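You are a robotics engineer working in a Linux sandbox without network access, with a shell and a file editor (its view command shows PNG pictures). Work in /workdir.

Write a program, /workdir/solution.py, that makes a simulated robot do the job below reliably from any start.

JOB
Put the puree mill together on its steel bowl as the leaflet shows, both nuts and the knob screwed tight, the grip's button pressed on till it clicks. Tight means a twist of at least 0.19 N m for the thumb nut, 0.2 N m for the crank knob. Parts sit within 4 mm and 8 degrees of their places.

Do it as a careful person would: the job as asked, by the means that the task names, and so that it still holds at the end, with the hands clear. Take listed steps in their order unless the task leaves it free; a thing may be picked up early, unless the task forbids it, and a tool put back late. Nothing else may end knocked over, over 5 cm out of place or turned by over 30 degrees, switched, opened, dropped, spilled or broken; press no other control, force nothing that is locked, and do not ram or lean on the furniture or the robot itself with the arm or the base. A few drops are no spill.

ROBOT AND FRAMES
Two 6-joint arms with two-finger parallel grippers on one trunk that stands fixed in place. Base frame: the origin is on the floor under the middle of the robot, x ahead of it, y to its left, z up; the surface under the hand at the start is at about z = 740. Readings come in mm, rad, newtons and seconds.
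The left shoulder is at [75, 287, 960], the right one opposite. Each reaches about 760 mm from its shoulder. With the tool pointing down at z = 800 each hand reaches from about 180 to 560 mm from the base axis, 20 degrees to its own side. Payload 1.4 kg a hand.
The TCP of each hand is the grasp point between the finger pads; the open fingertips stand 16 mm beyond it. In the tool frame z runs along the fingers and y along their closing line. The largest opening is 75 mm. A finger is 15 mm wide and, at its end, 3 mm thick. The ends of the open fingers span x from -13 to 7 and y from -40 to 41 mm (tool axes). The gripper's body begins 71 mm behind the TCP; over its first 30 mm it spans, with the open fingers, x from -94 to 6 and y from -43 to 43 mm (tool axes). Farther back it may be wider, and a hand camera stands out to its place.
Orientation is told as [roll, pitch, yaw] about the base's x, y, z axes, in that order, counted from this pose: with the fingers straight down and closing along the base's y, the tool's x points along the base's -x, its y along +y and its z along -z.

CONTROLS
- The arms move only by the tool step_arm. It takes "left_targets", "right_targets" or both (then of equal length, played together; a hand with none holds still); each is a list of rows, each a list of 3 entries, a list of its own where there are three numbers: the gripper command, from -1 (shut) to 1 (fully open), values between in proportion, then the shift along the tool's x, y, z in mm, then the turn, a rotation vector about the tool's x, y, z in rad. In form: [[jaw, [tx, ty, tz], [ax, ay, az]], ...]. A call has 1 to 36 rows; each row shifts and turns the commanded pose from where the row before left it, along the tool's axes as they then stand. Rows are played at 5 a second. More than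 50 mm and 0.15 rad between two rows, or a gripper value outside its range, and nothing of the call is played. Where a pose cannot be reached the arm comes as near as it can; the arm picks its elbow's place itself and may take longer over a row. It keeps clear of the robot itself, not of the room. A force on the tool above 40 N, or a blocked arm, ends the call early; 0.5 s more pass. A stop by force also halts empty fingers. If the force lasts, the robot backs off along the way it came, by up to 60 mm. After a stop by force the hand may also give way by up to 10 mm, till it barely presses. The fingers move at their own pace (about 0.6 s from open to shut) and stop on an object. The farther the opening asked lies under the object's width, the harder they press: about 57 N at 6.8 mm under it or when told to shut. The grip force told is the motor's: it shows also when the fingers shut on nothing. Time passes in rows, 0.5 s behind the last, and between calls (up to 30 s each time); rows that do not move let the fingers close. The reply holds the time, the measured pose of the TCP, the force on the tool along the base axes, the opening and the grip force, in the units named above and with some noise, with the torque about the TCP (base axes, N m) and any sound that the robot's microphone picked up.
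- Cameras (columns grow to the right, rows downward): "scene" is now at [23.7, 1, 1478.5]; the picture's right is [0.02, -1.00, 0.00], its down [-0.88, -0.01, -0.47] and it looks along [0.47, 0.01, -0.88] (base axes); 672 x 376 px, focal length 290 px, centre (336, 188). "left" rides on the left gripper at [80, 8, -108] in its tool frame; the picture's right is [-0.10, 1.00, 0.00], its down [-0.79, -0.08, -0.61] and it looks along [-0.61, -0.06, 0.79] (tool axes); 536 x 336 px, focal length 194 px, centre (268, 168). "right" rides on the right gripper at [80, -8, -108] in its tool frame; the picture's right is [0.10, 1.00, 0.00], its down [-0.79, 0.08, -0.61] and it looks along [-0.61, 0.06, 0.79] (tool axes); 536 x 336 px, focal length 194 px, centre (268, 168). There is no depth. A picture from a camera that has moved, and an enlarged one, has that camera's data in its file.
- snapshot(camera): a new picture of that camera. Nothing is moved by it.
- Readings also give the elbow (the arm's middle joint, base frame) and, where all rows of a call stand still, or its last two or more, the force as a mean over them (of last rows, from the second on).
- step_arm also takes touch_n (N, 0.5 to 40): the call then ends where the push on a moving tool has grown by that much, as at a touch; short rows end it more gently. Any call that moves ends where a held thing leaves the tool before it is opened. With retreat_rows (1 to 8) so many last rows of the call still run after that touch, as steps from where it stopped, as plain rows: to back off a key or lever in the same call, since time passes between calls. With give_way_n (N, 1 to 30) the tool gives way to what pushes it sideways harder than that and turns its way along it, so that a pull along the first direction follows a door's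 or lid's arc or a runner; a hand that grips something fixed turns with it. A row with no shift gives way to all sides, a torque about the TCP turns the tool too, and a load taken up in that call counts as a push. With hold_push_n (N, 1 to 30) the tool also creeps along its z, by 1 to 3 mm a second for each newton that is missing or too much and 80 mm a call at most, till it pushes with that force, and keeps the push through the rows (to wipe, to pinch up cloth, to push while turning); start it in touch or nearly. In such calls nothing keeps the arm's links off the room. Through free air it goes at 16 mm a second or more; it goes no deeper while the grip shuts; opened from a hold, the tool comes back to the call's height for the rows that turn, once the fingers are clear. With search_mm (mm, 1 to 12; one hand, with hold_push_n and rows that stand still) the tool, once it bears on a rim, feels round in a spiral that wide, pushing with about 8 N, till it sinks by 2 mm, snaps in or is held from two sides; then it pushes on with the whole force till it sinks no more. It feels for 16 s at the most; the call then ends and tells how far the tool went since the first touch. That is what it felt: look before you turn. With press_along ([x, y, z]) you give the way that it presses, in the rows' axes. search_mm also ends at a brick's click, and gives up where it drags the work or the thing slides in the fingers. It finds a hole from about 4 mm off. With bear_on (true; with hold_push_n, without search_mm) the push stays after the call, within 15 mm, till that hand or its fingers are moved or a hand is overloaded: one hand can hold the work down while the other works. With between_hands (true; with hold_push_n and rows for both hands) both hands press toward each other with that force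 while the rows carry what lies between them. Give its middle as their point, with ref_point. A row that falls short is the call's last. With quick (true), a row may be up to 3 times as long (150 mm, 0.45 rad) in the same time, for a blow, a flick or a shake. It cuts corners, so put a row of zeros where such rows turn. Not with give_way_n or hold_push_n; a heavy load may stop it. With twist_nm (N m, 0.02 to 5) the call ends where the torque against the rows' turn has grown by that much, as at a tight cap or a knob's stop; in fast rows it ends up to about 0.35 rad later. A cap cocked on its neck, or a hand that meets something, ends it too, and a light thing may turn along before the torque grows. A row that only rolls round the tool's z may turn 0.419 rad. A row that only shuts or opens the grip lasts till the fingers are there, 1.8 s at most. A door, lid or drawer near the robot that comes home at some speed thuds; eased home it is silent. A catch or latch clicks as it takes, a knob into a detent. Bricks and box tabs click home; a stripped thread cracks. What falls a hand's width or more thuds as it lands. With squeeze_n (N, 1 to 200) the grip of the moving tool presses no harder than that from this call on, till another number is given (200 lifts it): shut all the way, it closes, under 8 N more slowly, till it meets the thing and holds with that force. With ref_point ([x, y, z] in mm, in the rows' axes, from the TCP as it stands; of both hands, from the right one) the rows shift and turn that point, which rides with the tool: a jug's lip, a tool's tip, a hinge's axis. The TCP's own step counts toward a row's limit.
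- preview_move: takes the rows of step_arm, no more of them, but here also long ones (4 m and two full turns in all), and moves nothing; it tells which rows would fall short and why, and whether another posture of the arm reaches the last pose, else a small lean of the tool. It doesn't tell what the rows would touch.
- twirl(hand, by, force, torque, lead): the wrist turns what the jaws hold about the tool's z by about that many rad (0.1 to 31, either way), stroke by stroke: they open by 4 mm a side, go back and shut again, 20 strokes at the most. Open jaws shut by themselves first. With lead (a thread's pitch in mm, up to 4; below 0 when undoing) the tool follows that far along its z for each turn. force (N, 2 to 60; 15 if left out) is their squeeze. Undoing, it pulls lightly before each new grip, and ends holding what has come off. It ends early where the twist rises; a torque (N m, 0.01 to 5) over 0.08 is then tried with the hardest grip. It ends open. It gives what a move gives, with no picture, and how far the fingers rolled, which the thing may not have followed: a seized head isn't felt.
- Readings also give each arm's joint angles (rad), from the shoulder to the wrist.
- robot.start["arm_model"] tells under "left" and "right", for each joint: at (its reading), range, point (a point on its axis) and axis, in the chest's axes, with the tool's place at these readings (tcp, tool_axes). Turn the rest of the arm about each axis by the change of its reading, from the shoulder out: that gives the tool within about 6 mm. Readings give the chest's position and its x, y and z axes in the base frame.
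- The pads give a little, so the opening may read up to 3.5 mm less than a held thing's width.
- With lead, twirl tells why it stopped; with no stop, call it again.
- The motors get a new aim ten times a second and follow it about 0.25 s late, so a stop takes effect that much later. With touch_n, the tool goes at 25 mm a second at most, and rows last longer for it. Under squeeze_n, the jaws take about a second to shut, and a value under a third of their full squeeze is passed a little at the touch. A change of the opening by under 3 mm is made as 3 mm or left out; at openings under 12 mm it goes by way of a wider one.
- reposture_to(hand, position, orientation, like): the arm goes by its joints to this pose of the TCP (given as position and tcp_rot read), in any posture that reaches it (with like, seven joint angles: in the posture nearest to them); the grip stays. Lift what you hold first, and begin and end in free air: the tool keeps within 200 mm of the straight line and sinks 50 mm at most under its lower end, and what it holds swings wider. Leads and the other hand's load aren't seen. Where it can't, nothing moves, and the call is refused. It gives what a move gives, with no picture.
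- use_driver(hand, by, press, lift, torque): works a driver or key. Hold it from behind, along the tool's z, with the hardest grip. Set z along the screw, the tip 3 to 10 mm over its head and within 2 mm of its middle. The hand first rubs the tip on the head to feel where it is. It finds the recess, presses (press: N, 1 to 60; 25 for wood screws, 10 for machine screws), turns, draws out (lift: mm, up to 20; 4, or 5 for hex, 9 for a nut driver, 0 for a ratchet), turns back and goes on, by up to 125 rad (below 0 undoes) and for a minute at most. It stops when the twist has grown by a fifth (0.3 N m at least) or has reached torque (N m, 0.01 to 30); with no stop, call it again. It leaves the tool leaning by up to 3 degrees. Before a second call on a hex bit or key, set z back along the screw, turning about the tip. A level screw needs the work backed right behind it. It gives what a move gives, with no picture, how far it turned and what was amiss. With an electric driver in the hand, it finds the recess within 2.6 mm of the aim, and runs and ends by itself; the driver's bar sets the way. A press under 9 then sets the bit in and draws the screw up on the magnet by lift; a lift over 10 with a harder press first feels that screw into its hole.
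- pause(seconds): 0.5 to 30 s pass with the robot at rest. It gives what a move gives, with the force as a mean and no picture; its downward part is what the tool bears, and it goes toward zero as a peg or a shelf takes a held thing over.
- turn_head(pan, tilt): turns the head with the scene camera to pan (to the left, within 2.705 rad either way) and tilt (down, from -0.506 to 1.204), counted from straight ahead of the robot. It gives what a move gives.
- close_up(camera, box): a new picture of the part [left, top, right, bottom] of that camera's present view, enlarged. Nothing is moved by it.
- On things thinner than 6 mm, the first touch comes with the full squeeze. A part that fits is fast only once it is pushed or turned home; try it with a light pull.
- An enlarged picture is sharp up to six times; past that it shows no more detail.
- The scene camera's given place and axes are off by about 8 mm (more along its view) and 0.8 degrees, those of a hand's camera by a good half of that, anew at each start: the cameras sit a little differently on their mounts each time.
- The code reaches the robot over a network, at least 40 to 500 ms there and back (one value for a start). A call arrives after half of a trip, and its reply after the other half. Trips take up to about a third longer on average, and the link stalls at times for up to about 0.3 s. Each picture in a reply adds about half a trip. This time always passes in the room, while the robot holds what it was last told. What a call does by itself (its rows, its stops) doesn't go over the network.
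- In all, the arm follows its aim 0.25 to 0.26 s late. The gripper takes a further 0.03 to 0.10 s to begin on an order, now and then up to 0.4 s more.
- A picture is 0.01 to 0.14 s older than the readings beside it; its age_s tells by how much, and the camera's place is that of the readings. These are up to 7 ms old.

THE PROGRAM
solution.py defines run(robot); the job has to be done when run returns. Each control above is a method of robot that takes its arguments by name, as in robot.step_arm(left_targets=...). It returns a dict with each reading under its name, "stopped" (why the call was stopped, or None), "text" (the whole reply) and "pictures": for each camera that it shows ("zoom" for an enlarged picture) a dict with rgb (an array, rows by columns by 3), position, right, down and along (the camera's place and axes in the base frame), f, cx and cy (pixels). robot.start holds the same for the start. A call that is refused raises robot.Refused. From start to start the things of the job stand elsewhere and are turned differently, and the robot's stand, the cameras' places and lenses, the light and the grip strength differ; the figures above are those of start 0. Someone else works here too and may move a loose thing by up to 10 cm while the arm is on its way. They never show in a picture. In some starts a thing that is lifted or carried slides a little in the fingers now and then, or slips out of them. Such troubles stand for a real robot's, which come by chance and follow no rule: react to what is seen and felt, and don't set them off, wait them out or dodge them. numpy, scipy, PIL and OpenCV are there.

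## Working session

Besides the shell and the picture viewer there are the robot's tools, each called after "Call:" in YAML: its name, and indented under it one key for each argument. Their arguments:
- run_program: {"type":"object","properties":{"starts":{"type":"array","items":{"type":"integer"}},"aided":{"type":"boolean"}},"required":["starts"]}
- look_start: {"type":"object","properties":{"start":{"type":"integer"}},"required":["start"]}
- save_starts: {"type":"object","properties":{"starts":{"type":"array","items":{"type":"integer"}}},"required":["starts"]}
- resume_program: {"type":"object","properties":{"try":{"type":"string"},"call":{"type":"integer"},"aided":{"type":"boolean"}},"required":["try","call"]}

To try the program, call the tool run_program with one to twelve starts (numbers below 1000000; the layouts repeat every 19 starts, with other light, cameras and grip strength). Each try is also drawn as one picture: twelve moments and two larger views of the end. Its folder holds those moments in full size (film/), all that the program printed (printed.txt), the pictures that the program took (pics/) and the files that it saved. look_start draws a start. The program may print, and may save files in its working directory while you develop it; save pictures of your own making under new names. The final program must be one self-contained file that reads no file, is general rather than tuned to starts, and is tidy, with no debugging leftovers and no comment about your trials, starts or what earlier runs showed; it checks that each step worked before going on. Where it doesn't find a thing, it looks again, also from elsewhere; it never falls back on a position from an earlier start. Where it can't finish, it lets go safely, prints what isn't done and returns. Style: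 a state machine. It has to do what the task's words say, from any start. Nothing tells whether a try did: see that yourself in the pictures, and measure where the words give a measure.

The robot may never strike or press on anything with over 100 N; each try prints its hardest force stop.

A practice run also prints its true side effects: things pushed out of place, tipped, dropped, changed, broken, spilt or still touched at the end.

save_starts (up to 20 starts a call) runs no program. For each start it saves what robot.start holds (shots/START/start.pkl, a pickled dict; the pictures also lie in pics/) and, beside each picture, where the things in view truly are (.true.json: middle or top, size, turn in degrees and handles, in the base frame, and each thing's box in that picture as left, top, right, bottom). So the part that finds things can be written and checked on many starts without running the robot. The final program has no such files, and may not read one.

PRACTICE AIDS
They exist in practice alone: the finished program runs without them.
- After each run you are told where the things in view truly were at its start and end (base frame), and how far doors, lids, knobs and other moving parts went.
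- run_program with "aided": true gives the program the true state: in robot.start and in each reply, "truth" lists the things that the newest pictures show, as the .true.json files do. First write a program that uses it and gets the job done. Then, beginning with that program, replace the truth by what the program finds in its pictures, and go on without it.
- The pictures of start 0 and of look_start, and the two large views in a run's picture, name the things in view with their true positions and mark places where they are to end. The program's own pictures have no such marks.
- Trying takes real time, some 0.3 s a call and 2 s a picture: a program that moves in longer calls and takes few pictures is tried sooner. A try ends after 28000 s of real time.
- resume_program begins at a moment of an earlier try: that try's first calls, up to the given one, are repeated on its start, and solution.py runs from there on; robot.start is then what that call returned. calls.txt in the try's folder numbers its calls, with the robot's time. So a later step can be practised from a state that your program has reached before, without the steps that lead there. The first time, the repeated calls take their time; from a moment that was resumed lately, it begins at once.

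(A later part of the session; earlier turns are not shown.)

```bash
cd /workdir; cat src/35_parts.py src/40_fit.py
```

```text
# ---------------------------------------------------------------- the mill's parts

STUD_X, PIN_X, KNURL_Z, REST_HEIGHT = 86.0, 50.0, 4.0, 14.0
ALL_ROUND = np.arange(24) * 15 * DEG


def bowl_shape():
    shape = Shape().lathe([(0, 0), (63, 0), (66, 5), (66, 74), (63, 74), (63, 9), (59, 5), (0, 5)])
    return shape.rings((66, 74), (63, 74), (66, 5), (63, 0), (59, 5)).flank((66, 5), (66, 74))


def hopper_shape():
    shape = Shape().lathe([(47.8, 0), (59, 0), (61.6, 14.1), (67.1, 14.1), (67.1, 16.3), (62, 16.3), (72, 66),
                           (68.35, 66), (56.9, 3.1), (47.8, 3.1)])
    shape.rings((72, 66), (68.35, 66), (47.8, 3.1), (56.9, 3.1), (67.1, 14.1), (67.1, 16.3), (59, 0))
    for side in (1, -1):
        stud = (side * STUD_X, 0)
        shape.prism(side * rectangle(70, 100.6, -14.8, 14.8), 59, 65)
        shape.edge(side * np.array([(73, 14.8), (100.6, 14.8), (100.6, -14.8), (73, -14.8)]), 65)
        shape.lathe([(0, 65), (2.7, 65), (2.7, 84), (0, 84)], stud)
        shape.flank((2.7, 66), (2.7, 83.5), centre=stud).rings((2.25, 84), centre=stud)
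    return shape.flank((62, 16.3), (72, 66))


def disc_shape():
    shape = Shape().lathe([(0, 0), (56, 0), (56, 3), (6.1, 3), (6.1, 31), (4, 35), (0, 35)])
    return shape.rings((56, 3), (56, 0), (4, 35)).flank((6.1, 3), (6.1, 31), (4, 35))


def paddle_shape():
    sweep, square = 330 * DEG, rectangle(-3.85, 3.85, -3.85, 3.85)

    def rise(angles):
        return 1.4 + 24.6 * (angles / sweep) ** 2

    def blade(points):
        angles, radii = np.arctan2(points[:, 1], points[:, 0]) % (2 * np.pi), norm(points[:, :2])
        return np.max([radii - 53, np.abs(points[:, 2] + 0.8 - rise(angles)) - 0.8,
                       radii * np.minimum(angles - sweep, 2 * np.pi - angles)], axis=0)

    shape = Shape().lathe([(6.5, 0), (11, 0), (11, 37.8), (5.9, 37.8), (5.9, 71.5), (2.6, 71.5), (2.6, 95.9),
                           (0, 95.9), (0, 34), (6.5, 34)]).prism(square, 71.5, 82.8)
    shape.solids.append(blade)
    shape.rings((11, 37.8), (5.9, 37.8), (2.25, 95.9)).edge(square, 82.8).edge(square, 71.5)
    shape.flank((11, 26), (11, 37.8)).flank((5.9, 37.8), (5.9, 71.5)).flank((2.7, 83), (2.7, 95))
    for corner in square[:4]:
        shape.edge([(*corner, 71.5), (*corner, 82.8)])
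    for angle in (0, sweep):
        shape.edge([18 * heading(angle)[:2], 53 * heading(angle)[:2]], rise(angle))
    return shape.edge(ring_points(53, count=180, end=sweep), rise(np.linspace(0, sweep, 181)))


def spring_shape():
    shape = Shape().lathe([(7.5, 0), (9.1, 0), (9.1, 13.2), (7.5, 13.2)])
    return shape.rings((9.2, 13.0), (7.4, 13.0), (9.2, 1.2)).flank((9.2, 1.2), (9.2, 13.0))


def collar_shape():
    shape = Shape().lathe([(6.6, 0), (13, 0), (13, 6), (7.4, 6), (6.6, 5.2)])
    return shape.rings((13, 6), (13, 0), (6.6, 5.2), (6.6, 0.8)).flank((13, 0), (13, 6))


def nut_shape(radius):
    shape = Shape().lathe([(3.25, 0), (8, 0), (8, KNURL_Z), (radius, KNURL_Z), (radius, 14), (3.25, 14)])
    return shape.rings((radius, 14), (radius, KNURL_Z), (3.25, 14)).flank((radius, KNURL_Z), (radius, 14))


def bar_shape():
    outline = rectangle(-100, 100, -13, 13)
    holes = [ring_points(3.75, (STUD_X, 0)), ring_points(3.75, (-STUD_X, 0)), ring_points(6.45)]
    shape = Shape().prism(outline, 0, 6, holes)
    for line in (outline, *holes):
        shape.edge(line, 6).edge(line, 0)
    return shape


def rest_shape():
    shape = Shape().prism(rectangle(-50, 50, -6, 6), 0, 8)
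    for x in (-50, 50):
        outline = rectangle(x - 5, x + 5, -24, 24)
        shape.prism(outline, 0, REST_HEIGHT).edge(outline, REST_HEIGHT)
    return shape


def pin_shape(low, centre=(0, 0)):
    """The crank's pin from that height up."""
    shape = Shape().lathe([(0, low), (3.95, low), (3.95, 46.3), (2.75, 46.3), (2.75, 54.4), (0, 54.4)], centre)
    shape.flank((3.95, low), (3.95, 46.3), centre=centre).flank((2.75, 46.3), (2.75, 53.4), centre=centre)
    return shape.rings((3.5, 46.3), (2.2, 54.4), centre=centre)


def crank_shape():
    outline, square, pin = rectangle(-11.5, 61, -11, 11, 7.7), rectangle(-4.15, 4.15, -4.15, 4.15), (PIN_X, 0)
    shape = pin_shape(12, pin).rings((3.95, 12), centre=pin)
    return shape.prism(outline, 0, 12, [square]).edge(outline, 12).edge(outline, 0).edge(square, 12)


def grip_shape():
    barrel = [(9.7, 0), (11.9, 9), (11.9, 25), (9.7, 34)]
    return Shape().lathe([(5.35, 0), *barrel, (5.35, 34)]).rings((9.7, 34), (9.7, 0), (5.35, 34)).flank(*barrel)


def button_shape():
    profile = [(8.45, 0), (8.45, 11), (5, 14)]
    return Shape().lathe([(3, 0), *profile, (0, 14), (0, 9), (3, 9)]).rings(*profile).flank(*profile)


def leaflet_shape():
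    shape = Shape().prism([(-120, 0), (0, 265), (120, 0)], -210, 210, axes=(0, 2, 1))
    for foot in (-120, 120):
        shape.edge([(0, -210, 266), (foot, -210, 1), (foot, 210, 1), (0, 210, 266)], spacing=4)
    return shape


class Thing:
    """A thing on the table.

    period is the turn about its axis after which it looks the same, or 0 if it is round.  It shows its colour
    between the heights given as face; upright steel only mirrors the table.
    """

    def __init__(self, name, shape, colour, period=0.0, face=(0, np.inf)):
        self.name, self.shape, self.colour, self.period = name, shape, colour, period
        self.radius, self.height = norm(shape.points[:, :2]).max(), shape.points[:, 2].max()
        self.face = shape.points[(shape.points[:, 2] >= face[0]) & (shape.points[:, 2] <= face[1])]
        self.pose = None
        self.mounted = False

    @property
    def body(self):
        return self.shape, self.pose

    def points(self, pose=None):
        return apply(self.pose if pose is None else pose, self.shape.points[::4])

    def balls(self, pose):
        return np.pad(self.points(pose), ((0, 0), (0, 1)), constant_values=self.radius / 12)

    def matches(self, fit):
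        return fit.seen > 50 and fit.score > (0.3 if self.colour == "steel" else 0.38)


class Part(Thing):
    """A part of the mill, with its row of STACK and of HANDLING."""

    def __init__(self, name, *looks, **more):
        super().__init__(name, *looks, **more)
        self.host, self.place, self.hover, self.entry, self.catch = STACK[name]
        self.width, self.span, self.tip_z, self.weight = HANDLING[name]
        self.threaded = name.endswith(("nut", "knob"))
        self.braced = self.host not in (None, "bowl")
        self.clear_rise = max(self.hover, self.height + 14) - self.tip_z
        self.missed_at = None

    @property
    def perched(self):
        """Whether it lies on the mill without being home."""
        return not self.mounted and self.pose is not None and not on_table(self.pose)

    def grasps(self, lean):
        """Poses of the tool, in the part's frame, in which the fingers can close on it."""
        tip = np.array([PIN_X * (self.name == "crank"), 0, self.tip_z + 6 * abs(np.sin(lean))])
        if self.name == "bar":
            return [pinch(tip + (x, 0, 0), yaw, lean) for x in (-28, 28) for yaw in (0, np.pi)]
        if self.name in ("bowl", "hopper"):
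            radius, top, slant = (64.5, 74, 0.0) if self.name == "bowl" else (70.2, 66, 10.5 * DEG)
            depth = top - self.tip_z
            pad_middle = 0.4 * depth * (np.tan(39 * DEG - lean) - np.tan(lean))
            rim = frame(turn([slant, 0, 0]), (0, -radius, top))
            sides = [rim @ pinch(-pad_middle * heading(yaw) - depth * UP, yaw, lean) for yaw in (0, np.pi)]
            return [spun(yaw) @ grasp for yaw in ALL_ROUND for grasp in sides
                    if self.name == "bowl" or abs(np.cos(yaw)) > 0.6]
        return [pinch(tip + 6 * np.sin(lean) * heading(yaw), yaw, lean) for yaw in ALL_ROUND]

    def approach(self, tool):
        """The pose from which the open fingers go straight in to a grasp."""
        return backed(tool, (self.height - self.tip_z + 14) / -tool[2, 2])


def pinch(point, yaw, lean):
    """The tool's pose with its fingertips at the point."""
    return backed(tool_pose(point, yaw, lean), TIP_Z)


# The parts in the leaflet's order: what each sits on and where, and three heights above that place: at which it
# is lined up, at which it starts to go on, and at which a thread or a snap catches it.
STACK = {
    "bowl": (None, (0, 0, 0), 20, 0, 0),
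    "hopper": ("bowl", (0, 0, 60), 35, 14, 0),
    "disc": ("hopper", (0, 0, 3.1), 85, 38, 0),
    "paddle": ("disc", (0, 0, 3), 85, 32, 0),
    "spring": ("paddle", (0, 0, 37.8), 74, 46, 0),
    "collar": ("paddle", (0, 0, 52.8), 59, 31, 0),
    "bar": ("hopper", (0, 0, 66), 50, 22, 0),
    "left nut": ("hopper", (STUD_X, 0, 72), 27, 12, 5.6),
    "right nut": ("hopper", (-STUD_X, 0, 72), 27, 12, 5.6),
    "crank": ("paddle", (0, 0, 71.5), 39, 24.4, 0),
    "knob": ("paddle", (0, 0, 83.5), 27, 12.4, 6.0),
    "grip": ("crank", (PIN_X, 0, 12), 56, 42.4, 0),
    "button": ("crank", (PIN_X, 0, 46.3), 27, 8, 3.0),
}

# The width between the fingers, the opening to take it with, how far down the fingertips go, and its weight in N.
HANDLING = {
    "bowl": (5.5, 27, 44, 4.0),
    "hopper": (4.5, 26, 43, 1.6),
    "disc": (12, 28, 12, 0.7),
    "paddle": (12, 28, 46, 0.7),
    "spring": (18, 34, 3, 0),
    "collar": (25.5, 42, 1.3, 0),
    "bar": (26, 42, 1, 0.2),
    "left nut": (26, 42, 2, 0.3),
    "right nut": (26, 42, 2, 0.3),
    "crank": (8, 25, 22, 0.5),
    "knob": (30, 45, 2, 0),
    "grip": (24, 40, 8, 0),
    "button": (17, 33, 3, 0),
}


def make_things():
    """All that is on the table, the easiest to find first."""
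    things = [Thing("leaflet", leaflet_shape(), "white", np.pi),
              Part("hopper", hopper_shape(), "white", np.pi),
              Part("bar", bar_shape(), "red", np.pi),
              Thing("rest", rest_shape(), "wood", np.pi),
              Part("bowl", bowl_shape(), "steel", face=(70, 80)),
              Part("disc", disc_shape(), "steel"),
              Part("paddle", paddle_shape(), "steel", 2 * np.pi, face=(0, 27)),
              Part("crank", crank_shape(), "steel", 2 * np.pi, face=(0, 13)),
              Part("left nut", nut_shape(13), "brass"),
              Part("right nut", nut_shape(13), "brass"),
              Part("knob", nut_shape(15), "black"),
              Part("collar", collar_shape(), "black"),
              Part("grip", grip_shape(), "wood"),
              Part("button", button_shape(), "red"),
              Part("spring", spring_shape(), "steel")]
    return {thing.name: thing for thing in things}


# ---------------------------------------------------------------- the gripper

TIP_Z = 16.0
CAMERA_AT = (88, 0, -119)
FINGER_LEVELS = [-70, -52, -46, -32, -24, -18, -11.3, -4, TIP_Z]
FINGER_BACKS = [-96, -96, -80, -53, -42.5, -36, -29.3, -22.35, -6.2]
FINGER_DEPTHS = [33, 33, 30, 16.3, 12.8, 10.3, 7.5, 6.1, 2.4]


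def finger_shape():
    """One finger, its pad in the plane y = 0."""

    def distance(points):
        x, y, z = points.T
        return np.max([x - 6, 0.75 * (np.interp(z, FINGER_LEVELS, FINGER_BACKS) - x), -y,
                       0.9 * (y - np.interp(z, FINGER_LEVELS, FINGER_DEPTHS)), z - TIP_Z, -70 - z], axis=0)

    shape = Shape().edge([(6, 2.6, 15), (6, 7.5, -11.3), (6, 10.3, -18), (6, 16.3, -32)], spacing=0.7)
    shape.edge([(5.6, 0.4, 15.6), (5.6, 2.2, 15.6)], spacing=0.25)
    shape.edge([(4.5, 0, 16), (-6.2, 0.08, 16), (-22.35, 0.2, -4), (-42.5, 1.9, -24)], spacing=0.9)
    shape.solids.append(distance)
    return shape


FINGER = finger_shape()
PALM = Shape().prism(rectangle(-96, 6, -46, 46), -88, -59).lathe([(0, -200), (29, -200), (29, -88), (0, -88)], (-44, 0))


def trunk_shape():
    plate = rectangle(-20, 163, -435, 435)
    shape = Shape().prism(plate, TABLE_Z, 858).edge(plate, 858, spacing=10)
    for side in SIDES.values():
        shape.lathe([(0, 858), (50, 858), (50, 1000), (0, 1000)], (60, 300 * side))
    return shape


TRUNK = trunk_shape(), np.eye(4)


def fingers_at(opening):
    return [(FINGER, frame(np.diag([1, side, 1]), (0, side * opening / 2, 0))) for side in (1, -1)]


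@functools.lru_cache(maxsize=None)
def hand_balls(opening):
    """The hand with its camera as rows of x, y, z and radius in the tool's frame."""
    balls = [(x, y, -74, 17) for x in (-82, -57, -32, -7) for y in (-32, -11, 11, 32)]
    balls += [(-44, 0, z, 36) for z in (-110, -140, -170)] + [(x, 0, -119, 14) for x in (10, 35, 60)] + [(*CAMERA_AT, 22)]
    for z in (16, 12, 7, 1, -5, -12, -20, -28, -36, -44, -52, -64):
        back, depth = np.interp(z, FINGER_LEVELS, FINGER_BACKS), np.interp(z, FINGER_LEVELS, FINGER_DEPTHS)
        balls += [(x, side * (opening / 2 + y), z, (TIP_Z - z) / 16)
                  for x in np.linspace(back, 6, int((6 - back) / 11) + 2) for y in (0, depth) for side in (1, -1)]
    return np.array(balls, float)


# ---------------------------------------------------------------- fitting shapes to pictures

class EdgeTrack:
    """The edges of some bodies as one view shows them, and the picture's edges near them."""

    def __init__(self, view, bodies, others=()):
        eye = view.pose[:3, 3]
        points, tangents = [], []
        for shape, pose in bodies:
            local_points, local_tangents = shape.edges_from(apply(inverse(pose), eye))
            points.append(apply(pose, local_points))
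            tangents.append(local_tangents @ pose[:3, :3].T)
        points, tangents = np.vstack(points), np.vstack(tangents)
        keep = view.shows(view.project(points), 3) & ((points - eye) @ view.pose[:3, 2] > 20)
        keep[keep] = in_sight(points[keep], eye, [*bodies, *others])
        self.view, self.points, self.tangents = view, points[keep], tangents[keep]
        self.scale = view.f / max(np.median((points - eye) @ view.pose[:3, 2]), 30)
        self.pixels = self.normals = self.offsets = self.strengths = None

    def place(self, motion):
        points = apply(motion, self.points)
        self.pixels = self.view.project(points)
        along = unit(self.view.project(points + 0.1 * self.tangents @ motion[:3, :3].T) - self.pixels)
        self.normals = along[:, ::-1] * (1, -1)

    def shift_scores(self, motion, step, radius):
        """How much edge the points meet under each shift in the picture, by up to radius steps of so many pixels."""
        self.place(motion)
        maps, size = self.view.edge_maps(step, radius), 2 * radius + 1
        sectors = np.round(np.arctan2(self.normals[:, 1], self.normals[:, 0]) / (np.pi / 8)).astype(int) % 8
        cells = np.round((self.pixels + 0.5) / step - 0.5).astype(int)
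        inside = np.flatnonzero(np.all((cells >= 0) & (cells + size <= maps[0].shape[::-1]), axis=1))
        stride = len(inside) // 250 + 1
        scores = np.zeros((size, size), np.float32)
        for sector, (col, row) in zip(sectors[inside[::stride]].tolist(), cells[inside[::stride]].tolist()):
            scores += maps[sector][row:row + size, col:col + size]
        return scores * stride

    def scan(self, motion, radius):
        """Notes the picture's edges that cross each point's normal within so many pixels."""
        self.place(motion)
        steps = np.arange(-np.ceil(radius) - 2, np.ceil(radius) + 2.1, 0.5)
        along = self.normals[:, ::-1] * (1, -1)
        lines = []
        for side in (-1.5, 0, 1.5):
            spots = ((self.pixels + side * along)[:, None] + self.normals[:, None] * steps[:, None]).astype(np.float32)
            lines.append(cv2.remap(self.view.smooth, spots, None, cv2.INTER_CUBIC, borderMode=cv2.BORDER_REPLICATE))
        colours = np.mean(lines, axis=0)
        slope = norm(colours[:, 2:] - colours[:, :-2])
        crosswise = norm(lines[2] - lines[0])[:, 2:-2] / 3
        before, at, after = slope[:, :-2], slope[:, 1:-1], slope[:, 2:]
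        peaks = (at >= before) & (at > after) & (at > 0.4 * ndimage.maximum_filter1d(at, 13, axis=1))
        self.offsets = steps[2:-2] + 0.5 * np.clip(peak_offset(before, at, after), -1, 1)
        self.strengths = peaks * edge_strength(np.maximum(at - 1.5 * crosswise, 0), colours[:, 2:-2].mean(axis=2))

    def travel(self, motion):
        return np.sum((self.view.project(apply(motion, self.points)) - self.pixels) * self.normals, axis=1)

    def pull(self, motion, tolerance):
        """For each point, the way to its likeliest edge in pixels and how much that counts."""
        gaps = self.offsets - self.travel(motion)[:, None]
        weights = self.strengths * np.exp(-0.5 * (gaps / tolerance) ** 2)
        best = (np.arange(len(gaps)), weights.argmax(axis=1))
        return gaps[best], weights[best]


class Fit:
    """The pose at which a group of shapes best matches the edges in some views.

    shapes are (shape, pose within the group); spread gives the expected error of the guess along and about
    its own axes; others are bodies that may be in the way.
    """

    EDGE_NOISE = 1.5

    def __init__(self, shapes, guess, views, spread, others=()):
        self.shapes, self.guess, self.views, self.others = shapes, guess, views, others
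        self.spread = np.maximum(spread, 1e-6)
        self.change = np.zeros(6)
        self.score, self.seen = 0.0, 0
        self.size = max(norm(apply(place, shape.points)).max() for shape, place in shapes)
        self.pitch = float(np.clip(self.size / 50, 0.7, 2.0))
        self.refine(self.search())
        while self.size > 50 and min(self.spread[3:5]) > 0.01 and 0.1 < self.score < 0.64 and self.retry_tilted():
            pass

    @property
    def pose(self):
        return self.pose_at(self.change)

    def pose_at(self, change):
        return self.guess @ frame(turn(change[3:]), change[:3])

    def tracks(self):
        bodies = [(shape, self.pose @ place) for shape, place in self.shapes]
        tracks = [EdgeTrack(view, bodies, self.others) for view in self.views]
        return [track for track in tracks if len(track.points) >= 8], inverse(self.pose)

    def search(self):
        """The best change on a grid that spans twice the spread."""
        steps = np.array([self.pitch] * 3 + [2 * self.pitch / self.size] * 3)
        marks = [step * np.arange(-count, count + 1) for step, count in zip(steps, np.round(2 * self.spread / steps))]
        shifts = np.array(list(itertools.product(*marks[:3])))
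        best, best_change, tracks = 0.0, self.change, None
        for rotation in itertools.product(*marks[3:]):
            if tracks is None or norm(rotation - self.change[3:]) > 0.35:
                self.change = np.r_[0, 0, 0, rotation]
                tracks, back = self.tracks()
            motion = self.pose_at(np.r_[0, 0, 0, rotation]) @ back
            total = np.zeros(len(shifts))
            for track in tracks:
                step = max(1, round(self.pitch * track.scale))
                radius = int(norm(shifts[0]) * track.scale / step / 4 + 1) * 5
                middle = apply(motion, track.points.mean(axis=0))
                cells = (track.view.project(middle + shifts @ self.guess[:3, :3].T) - track.view.project(middle)) / step
                total += ndimage.map_coordinates(track.shift_scores(motion, step, radius), radius + cells.T[::-1], order=1)
            total *= 1 - 0.02 * (norm(shifts / self.spread[:3]) ** 2 + norm(rotation / self.spread[3:]) ** 2)
            if total.max() > best:
                best, best_change = total.max(), np.r_[shifts[total.argmax()], rotation]
        return best_change

    def retry_tilted(self):
        """Starts again from tilted poses, since a fit can settle on a neighbouring edge; returns whether that helped."""
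        outcomes = [(self.score, self.seen, self.change)]
        for start in self.change + 0.04 * np.vstack([np.eye(6)[3:5], -np.eye(6)[3:5]]):
            self.refine(start)
            if self.score > outcomes[0][0] + 0.04:
                outcomes.append((self.score, self.seen, self.change))
        self.score, self.seen, self.change = max(outcomes, key=lambda outcome: outcome[0])
        return len(outcomes) > 1

    def refine(self, start):
        self.change = start
        for stage in ((1.0, 1.0, 0.7, 0.7, 0.5, 0.35), (0.25, 0.1, 0.0, 0.0)):
            tracks, back = self.tracks()
            if not tracks:
                return
            for track in tracks:
                track.scan(np.eye(4), 2.5 * (0.8 + stage[0] * self.pitch * track.scale))
            for share in stage:
                weights = self.improve(tracks, back, share * self.pitch)
        self.score, self.seen = weights.mean(), len(weights)

    def improve(self, tracks, back, tolerance):
        """One weighted least-squares step toward the edges."""
        information, gradient = np.eye(6), -self.change / self.spread
        motion, all_weights = self.pose @ back, []
        for track in tracks:
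            gaps, weights = track.pull(motion, 0.8 + tolerance * track.scale)
            slopes = np.column_stack([track.travel(self.pose_at(self.change + step) @ back)
                                      for step in np.diag(1e-3 * self.spread)])
            slopes = (slopes - track.travel(motion)[:, None]) / (1e-3 * self.EDGE_NOISE)
            information += slopes.T @ (slopes * weights[:, None])
            gradient += slopes.T @ (gaps * weights) / self.EDGE_NOISE
            all_weights.append(weights)
        self.change = self.change + np.linalg.solve(information, gradient) * self.spread
        return np.concatenate(all_weights)


def best_fit(fit_with, spreads, good):
    """Tries the spreads in turn till the score is good; a later one has to do clearly better to count."""
    fits = []
    for spread in spreads:
        if not fits or fits[-1].score < good:
            fits.append(fit_with(spread))
    return max(fits, key=lambda fit: fit.score - 0.04 * fits.index(fit))
```

```bash
cd /workdir; cat src/10_geometry.py src/45_census.py; cat dev/ed.py; cat dev/mocks.sh; cat dev/tr.sh
```

```text
"""Assembles the puree mill on its bowl.

The scene camera maps the table's speckle; each picture of a hand camera is
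matched to that map, which tells where the hand truly is.  Parts are located by
fitting the edges of their shapes to the pictures.  Lengths are in mm, angles
in rad, and poses are 4 x 4 matrices in the frame of the table map.
"""
import collections
import enum
import functools
import itertools

import cv2
import numpy as np
from scipy import ndimage
from scipy.optimize import least_squares
from scipy.spatial.distance import cdist
from scipy.spatial.transform import Rotation

TABLE_Z = 740.0
UP = np.array([0.0, 0.0, 1.0])
DEG = np.pi / 180
TOOL_DOWN = np.diag([-1.0, 1.0, -1.0])
FULL_OPENING = 75.0
SIDES = {"left": 1, "right": -1}


class Setback(Exception):
    """A step did not work out; the state machine decides how to go on."""


class Impasse(Setback):
    """A setback after which the mill has to be let go, to free both hands and the view."""


# ---------------------------------------------------------------- geometry

def frame(rotation=np.eye(3), position=(0, 0, 0)):
    pose = np.eye(4)
    pose[:3, :3] = rotation
    pose[:3, 3] = position
    return pose


def turn(rotvec):
    return cv2.Rodrigues(np.asarray(rotvec, float))[0]


def rotvec_of(rotation):
    return Rotation.from_matrix(rotation).as_rotvec()


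def inverse(pose):
    return frame(pose[:3, :3].T, -pose[:3, :3].T @ pose[:3, 3])


def apply(pose, points):
    return np.asarray(points, float) @ pose[:3, :3].T + pose[:3, 3]


def upright(x, y, z=TABLE_Z, yaw=0.0):
    return frame(turn(UP * yaw), (x, y, z))


def spun(yaw):
    return frame(turn(UP * yaw))


def on_table(pose):
    return pose[2, 3] < TABLE_Z + 40


def tool_pose(position, yaw=0.0, lean=0.0):
    """Fingers down, the camera looking toward yaw; lean swings the fingers that way."""
    return frame(turn(UP * yaw) @ turn([0, -lean, 0]) @ TOOL_DOWN, position)


def shifted(pose, shift):
    return frame(pose[:3, :3], pose[:3, 3] + shift)


def over(seat, height):
    return shifted(seat, height * seat[:3, 2])


def backed(tool, distance):
    """The tool's pose drawn back along its fingers."""
    return over(tool, -distance)


def nudged(pose, change):
    """The pose shifted by change[:3] and turned about its own origin by change[3:]."""
    return frame(turn(change[3:]) @ pose[:3, :3], pose[:3, 3] + change[:3])


def change_between(start, end):
    return np.r_[end[:3, 3] - start[:3, 3], rotvec_of(end[:3, :3] @ start[:3, :3].T)]


def yaw_of(pose):
    return np.arctan2(pose[1, 0] - pose[0, 1], pose[0, 0] + pose[1, 1])


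def tilt_of(pose):
    return np.arccos(np.clip(pose[2, 2], -1, 1))


def bearing(vector):
    return np.arctan2(vector[1], vector[0])


def heading(angle):
    return np.array([np.cos(angle), np.sin(angle), 0.0])


def wrapped(angle, period=2 * np.pi):
    return (angle + period / 2) % period - period / 2


def norm(vectors):
    return np.linalg.norm(vectors, axis=-1)


def unit(vectors):
    return vectors / np.maximum(norm(vectors), 1e-9)[..., None]


def blurred(image, sigma):
    return cv2.GaussianBlur(image, (0, 0), sigma)


def peak_offset(before, at, after):
    """Where a parabola through three samples peaks, counted from the middle one."""
    return 0.5 * (before - after) / np.minimum(before - 2 * at + after, -1e-9)


# ---------------------------------------------------------------- finding things on the table

class Overview:
    """What one camera shows on the table, from a wide picture and enlarged tiles of it."""

    CELL = 2

    def __init__(self, wide, tiles):
        self.wide, self.tiles, self.eye = wide, tiles, wide.pose[:3, 3]
        rgb, covered = wide.from_above(TableMap.CORNER, TableMap.SHAPE)
        for tile in tiles:
            sharp, inside = tile.from_above(TableMap.CORNER, TableMap.SHAPE)
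            rgb[inside] = sharp[inside]
        logs = log_colours(rgb)[::self.CELL, ::self.CELL]
        self.green = covered[::self.CELL, ::self.CELL] & (greenness(logs) > 0.07) & (logs[..., 1] > logs[..., 0])
        patches = ndimage.label(ndimage.binary_opening(ndimage.median_filter(self.green, 3), iterations=3))[0]
        bare = patches == 1 + np.argmax(np.bincount(patches.ravel(), minlength=2)[1:])
        self.top = np.zeros(bare.shape, np.uint8)
        if bare.any():
            cv2.fillConvexPoly(self.top, cv2.convexHull(cv2.findNonZero(bare.astype(np.uint8))), 1)
        self.colours = self.sort_colours(logs, bare)
        self.unexplained = cv2.erode(self.top, np.ones((11, 11), np.uint8))
        self.bodies = []

    @staticmethod
    def sort_colours(logs, bare):
        """A mask for each colour, judged against the table's own colour nearby."""
        sums = np.dstack([logs, np.ones(bare.shape, np.float32)]) * bare[..., None]
        sums = cv2.blur(sums, (91, 91)) + 0.05 * cv2.blur(sums, (401, 401))
        table = sums[..., :3] / (sums[..., 3:] + 1e-9)
        light = (logs - table).mean(axis=2)
        warm, yellow = -np.moveaxis(np.diff(logs - table), 2, 0)
        neutral = (warm - yellow > 0.13) & (warm < 0.3) & (yellow < 0)
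        return {"white": neutral & (light > 0.1), "steel": neutral & (light > -0.6), "black": neutral & (light < -0.5),
                "red": (warm > 0.7) & (yellow < 0.4), "brass": (warm > 0.2) & (yellow > 0.5),
                "wood": (np.abs(warm - 0.42) < 0.15) & (np.abs(yellow - 0.23) < 0.15)}

    def outline(self, points):
        """The polygon of cells, as columns and rows, that a body with these points hides."""
        drop = np.maximum(self.eye[2] - points[:, 2:], 30)
        spots = self.eye + (points - self.eye) * (self.eye[2] - TABLE_Z) / drop
        return cv2.convexHull(np.round((spots[:, :2] - TableMap.CORNER)[:, ::-1] / self.CELL).astype(np.int32))[:, 0]

    def account_for(self, shape, pose):
        self.bodies.append((shape, pose))
        outline = self.outline(apply(pose, shape.points))
        cv2.polylines(cv2.fillConvexPoly(self.unexplained, outline, 0), [outline], True, 0, 2)

    def overlook(self, balls):
        for *centre, radius in balls:
            cv2.fillConvexPoly(self.unexplained, self.outline(centre + radius * np.array([heading(yaw) for yaw in ALL_ROUND])), 0)

    def hides(self, part, pose):
        others = [body for body in self.bodies if norm(body[1][:3, 3] - pose[:3, 3]) > 15]
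        return in_sight(part.points(pose), self.eye, others, 2).mean() < 0.8

    def match_outline(self, part, pose, evidence, box, area):
        """Shifts the pose to where the part's outline covers most evidence in the box; returns score and pose."""
        outline = self.outline(apply(pose, part.face))
        low = outline.min(axis=0) - 4
        size = (outline.max(axis=0) + 5 - low)[::-1]
        inside = cv2.fillConvexPoly(np.zeros(size, np.float32), outline - low, 1)
        band = cv2.dilate(inside, None, iterations=4) - cv2.dilate(inside, None)
        first = np.maximum([span.start for span in box] - size // 2, 0)
        last = [span.stop for span in box] + size // 2
        scores = cv2.filter2D(evidence[first[0]:last[0], first[1]:last[1]], -1,
                              inside / area - 0.5 * band / band.sum(), borderType=cv2.BORDER_CONSTANT)
        cells = first + np.unravel_index(scores.argmax(), scores.shape) - low[::-1] - size // 2
        scale = self.CELL * (1 - part.face[:, 2].min() / (self.eye[2] - TABLE_Z))
        return scores.max(), shifted(pose, np.r_[scale * cells, 0])

    def likely_poses(self, part, z):
        """Where the part may stand, going by its colour and outline; the likeliest first."""
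        own = self.colours[part.colour] & (self.unexplained > 0)
        evidence = np.pad(own.astype(np.float32) - self.green, (0, 150))
        found = []
        for box in ndimage.find_objects(ndimage.label(ndimage.binary_closing(own, iterations=2))[0]):
            pose = upright(*(TableMap.CORNER + [self.CELL * (span.start + span.stop) / 2 for span in box]), z)
            area = cv2.contourArea(self.outline(apply(pose, part.face))) + 20
            if own[box].sum() < 0.06 * area:
                continue
            for yaws in np.arange(0, part.period or 0.1, 15 * DEG), np.linspace(-1, 1, 7) * 9 * DEG:
                score, pose = max((self.match_outline(part, pose @ spun(yaw), evidence, box, area)
                                   for yaw in yaws), key=lambda match: match[0])
            found.append((score, pose))
        found.sort(key=lambda match: -match[0])
        poses = []
        for score, pose in found:
            if score > 0.5 * found[0][0] and all(norm(pose[:2, 3] - other[:2, 3]) > part.radius for other in poses):
                poses.append(pose)
        trace("likely", part.name, [round(float(score), 2) for score, _ in found[:4]])
        return poses[:3]

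    def views_of(self, points):
        shares = [tile.shows(tile.project(points), 5).mean() for tile in self.tiles]
        if max(shares) == 1:
            return [self.tiles[np.argmax(shares)]]
        return [tile for tile, share in zip(self.tiles, shares) if share > 0.1] if sum(shares) > 0.8 else [self.wide]

    def find(self, part, z=TABLE_Z):
        """The pose at which the part stands on the table, or None."""
        middle = frame(position=(-24 if part.name == "crank" else 0, 0, 0))
        reach = 1.5 + 0.04 * part.radius
        spread = (reach, reach, 0, 0, 0, part.period * (0.25 if part.period > np.pi else 0.03))
        fits = [Fit([(part.shape, middle)], pose @ inverse(middle), self.views_of(part.points(pose)), spread, self.bodies)
                for pose in self.likely_poses(part, z)]
        trace("find", part.name, [(round(float(fit.score), 2), fit.seen) for fit in fits])
        fits = [fit for fit in fits if part.matches(fit)]
        return max(fits, key=lambda fit: fit.score).pose @ middle if fits else None


def sub(p,*pairs):
    import glob
    p=glob.glob('/workdir/src/%s*'%p)[0];s=open(p).read()
    for a,b in pairs:
        assert s.count(a)==1,(p,a,s.count(a))
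        s=s.replace(a,b)
    open(p,'w').write(s)
def between(p,a,b,new):
    import glob
    p=glob.glob('/workdir/src/%s*'%p)[0];s=open(p).read()
    assert s.count(a)==1,(a,s.count(a));i=s.index(a);j=s.index(b,i+1) if b else len(s)
    open(p,'w').write(s[:i]+new+s[j:])
cd /workdir/dev; export GAP=1; python3 mock.py 20 21 22 23 24 25 26 27 28 29 > a.txt 2>&1 & python3 mock.py 30 31 32 33 34 35 36 37 38 > b.txt 2>&1; wait; cat a.txt b.txt | sed -E 's/ [LR]:[a-z]+>[-0-9,]+( |$)/. /g; s/ [LR]:[a-z]+>[-0-9,]+( |$)/. /g; s/ cpu[0-9]+//' | tr -d "'"
# tr.sh 033/22 from to
awk -v a=$2 -v b=$3 '$1>=a && $1<=b' /workdir/runs/$(echo $1 | sed 's,/,_start,')/trace.txt | grep -v "likely\|find \|fingers${4:+\\|$4}" | sed -E 's/ +/ /g; s/\[ /[/g' | cut -c1-200
```

```bash
cd /workdir; cat dev/lib.py dev/replay.py; ls runs/055_start143 | head -20; head -c 700 runs/055_start143/calls.txt; tail -n 2 runs/055_start1*/printed.txt | cut -c1-150; df -h /workdir | tail -1; du -sh runs
```

```text
import glob,sys,types,pickle,time,os,json
_src=''.join(open(f).read() for f in sorted(glob.glob('/workdir/src/*.py')))
open('/workdir/dev/_mill_%d.py'%os.getpid(),'w').write(_src); os.replace('/workdir/dev/_mill_%d.py'%os.getpid(),'/workdir/dev/mill.py')
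sys.dont_write_bytecode=True
import mill
from mill import *
from base import Log
np.set_printoptions(precision=2,suppress=True,linewidth=200)
def show(c): return np.r_[c[:3],c[3:]/DEG]
def load(run):
    d=glob.glob('/workdir/runs/%03d_*'%int(run))[0]
    return pickle.load(open(d+'/log.pkl','rb'))
def save_img(ims,cols=2,name='/workdir/m.png'):
    h=max(i.shape[0] for i in ims);w=max(i.shape[1] for i in ims)
    W=np.zeros((h*((len(ims)+cols-1)//cols),w*cols,3),np.uint8)
    for j,i in enumerate(ims): W[h*(j//cols):h*(j//cols)+i.shape[0],w*(j%cols):w*(j%cols)+i.shape[1]]=i if i.ndim==3 else i[...,None]
    cv2.imwrite(name,W[...,::-1])
I4=np.eye(4)
def bright(rgb,gain=1.25,gamma=.75): return np.clip(255*(rgb/255.*gain)**gamma,0,255).astype(np.uint8)
def overlay(view,bodies,others=(),size=(536,400),crop=True,label='',margin=12):
    t=EdgeTrack(view,bodies,others)
    px=view.project(t.points)
    lo,hi=(px.min(0)-margin,px.max(0)+margin) if crop and len(px) else (np.zeros(2),view.size-1.)
    s=np.min(np.array(size)/(hi-lo)); o=(lo+hi)/2-np.array(size)/2/s
    im=cv2.warpAffine(bright(view.rgb),np.array([[s,0,-o[0]*s],[0,s,-o[1]*s]]),size,flags=cv2.INTER_CUBIC)
    for p in np.round((px-o)*s).astype(int):
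        if 0<=p[0]<size[0] and 0<=p[1]<size[1]: im[p[1],p[0]:p[0]+2]=(255,0,255) if im[p[1],p[0],0]<im[p[1],p[0],1]+30. else (0,255,255)
    cv2.putText(im,str(label),(3,12),0,.45,(255,255,0))
    return im
def plane(v,o,ex,ey,xr,yr,s,step=10,gain=1.25,gamma=.75):
    X,Y=np.meshgrid(np.arange(xr[0],xr[1],1/s),np.arange(yr[1],yr[0],-1/s))
    uv=v.project(np.array(o)+X[...,None]*ex+Y[...,None]*ey).astype(np.float32)
    im=bright(cv2.remap(v.rgb,uv[...,0],uv[...,1],cv2.INTER_CUBIC),gain,gamma)
    ov=im.copy()
    for x in range(int(np.ceil(xr[0]/step))*step,int(xr[1]),step):
        u=int(round((x-xr[0])*s)); cv2.line(ov,(u,0),(u,im.shape[0]),(0,0,255),1); cv2.putText(im,str(x),(u+1,10),0,.35,(255,255,0))
    for y in range(int(np.ceil(yr[0]/step))*step,int(yr[1]),step):
        u=int(round((yr[1]-y)*s)); cv2.line(ov,(0,u),(im.shape[1],u),(0,0,255),1); cv2.putText(im,str(y),(0,u-1),0,.35,(255,255,0))
    return cv2.addWeighted(im,.8,ov,.2,0)
def side(v,o,xr,yr,s,step=5,**k):
    o=np.array(o,float);return plane(v,o,unit(np.cross(o-v.pose[:3,3],UP)),UP,xr,yr,s,step,**k)
from harness import *
class Replay:
    class Refused(Exception): pass
    def __init__(s,run,n):
        s.d=d='/workdir/runs/'+run.replace('/','_start');s.L={x[0]:x for x in pickle.load(open(d+'/log.pkl','rb'))};s.n=n
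        calls=[int(l.split()[0]) for l in open(d+'/calls.txt') if 'snapshot' in l or 'close_up' in l]
        s.pics=dict(zip(calls[::-1],sorted(glob.glob(d+'/pics/*.png'),key=lambda f:-int(os.path.basename(f).split('_')[0]))));s.truth={}
        for i in range(min(s.L),n+1): Rec.note(s,s.L[i][3])
    def picture(s,n):
        j=json.load(open(s.pics[n][:-4]+'.json'));j['rgb']=cv2.imread(s.pics[n])[...,::-1].copy();return j
    def __getattr__(s,name):
        def f(**k):
            s.n+=1;_,nm,kk,r=s.L[s.n];assert nm==name,(s.n,nm,name);r=dict(r);Rec.note(s,r)
            if s.n in s.pics: r['pictures']={('zoom' if name=='close_up' else k['camera']):s.picture(s.n)}
            return r
        return f
def at(run,n):
    R=Replay(run,n);st,A=undump(glob.glob(R.d+f'/ck/s{n:04d}_*.pkl')[0],R);return st,A
def states(run,pat):
    import re
    return [int(l.split()[0]) for l in open('/workdir/runs/'+run.replace('/','_start')+'/trace.txt') if re.search(pat,l)]
mill.trace=lambda *a:None
calls.txt
ck
film
film.png
log.pkl
pics
printed.txt
solution.py
trace.txt
1 5.0 s step_arm
2 8.1 s step_arm
3 9.6 s turn_head
4 9.8 s snapshot
5 10.2 s close_up
6 10.7 s close_up
7 11.1 s close_up
8 11.5 s close_up
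9 11.9 s close_up
10 12.4 s close_up
11 16.1 s step_arm
12 16.4 s snapshot
13 17.1 s close_up
14 19.3 s step_arm
15 19.6 s snapshot
16 20.4 s close_up
17 22.8 s step_arm
18 25.3 s step_arm
19 25.6 s snapshot
20 26.4 s close_up
21 29.0 s step_arm
22 29.3 s snapshot
23 30.6 s close_up
24 33.0 s step_arm
25 51.2 s step_arm
26 51.5 s snapshot
27 54.4 s step_arm
28 54.7 s snapshot
29 56.1 s close_up
30 63.4 s step_arm
31 64.4 s step_arm
32 65.6 s step_arm
33 72.6 s step_arm
34 72.9 s snapshot
35 73.6 s close_up
36 78.5 s step_arm
37 78.8 s snapshot
38 80.4 s==> runs/055_start140/printed.txt <==
[895 t1831] The mill is assembled.
end call 895 t1831 mounted 13 cpu 221

==> runs/055_start143/printed.txt <==
[988 t2099] The mill is assembled.
end call 988 t2099 mounted 13 cpu 218

==> runs/055_start144/printed.txt <==
[1173 t2784] Setback: the left nut does not go on.
end call 1173 t2784 mounted 7 cpu 259

==> runs/055_start145/printed.txt <==
[284 t742] Setback: the fingers missed the button.
end call 284 t742 mounted 1 cpu 217
/dev/vda        252G   11G   71G  13% /
8.7G	runs
```

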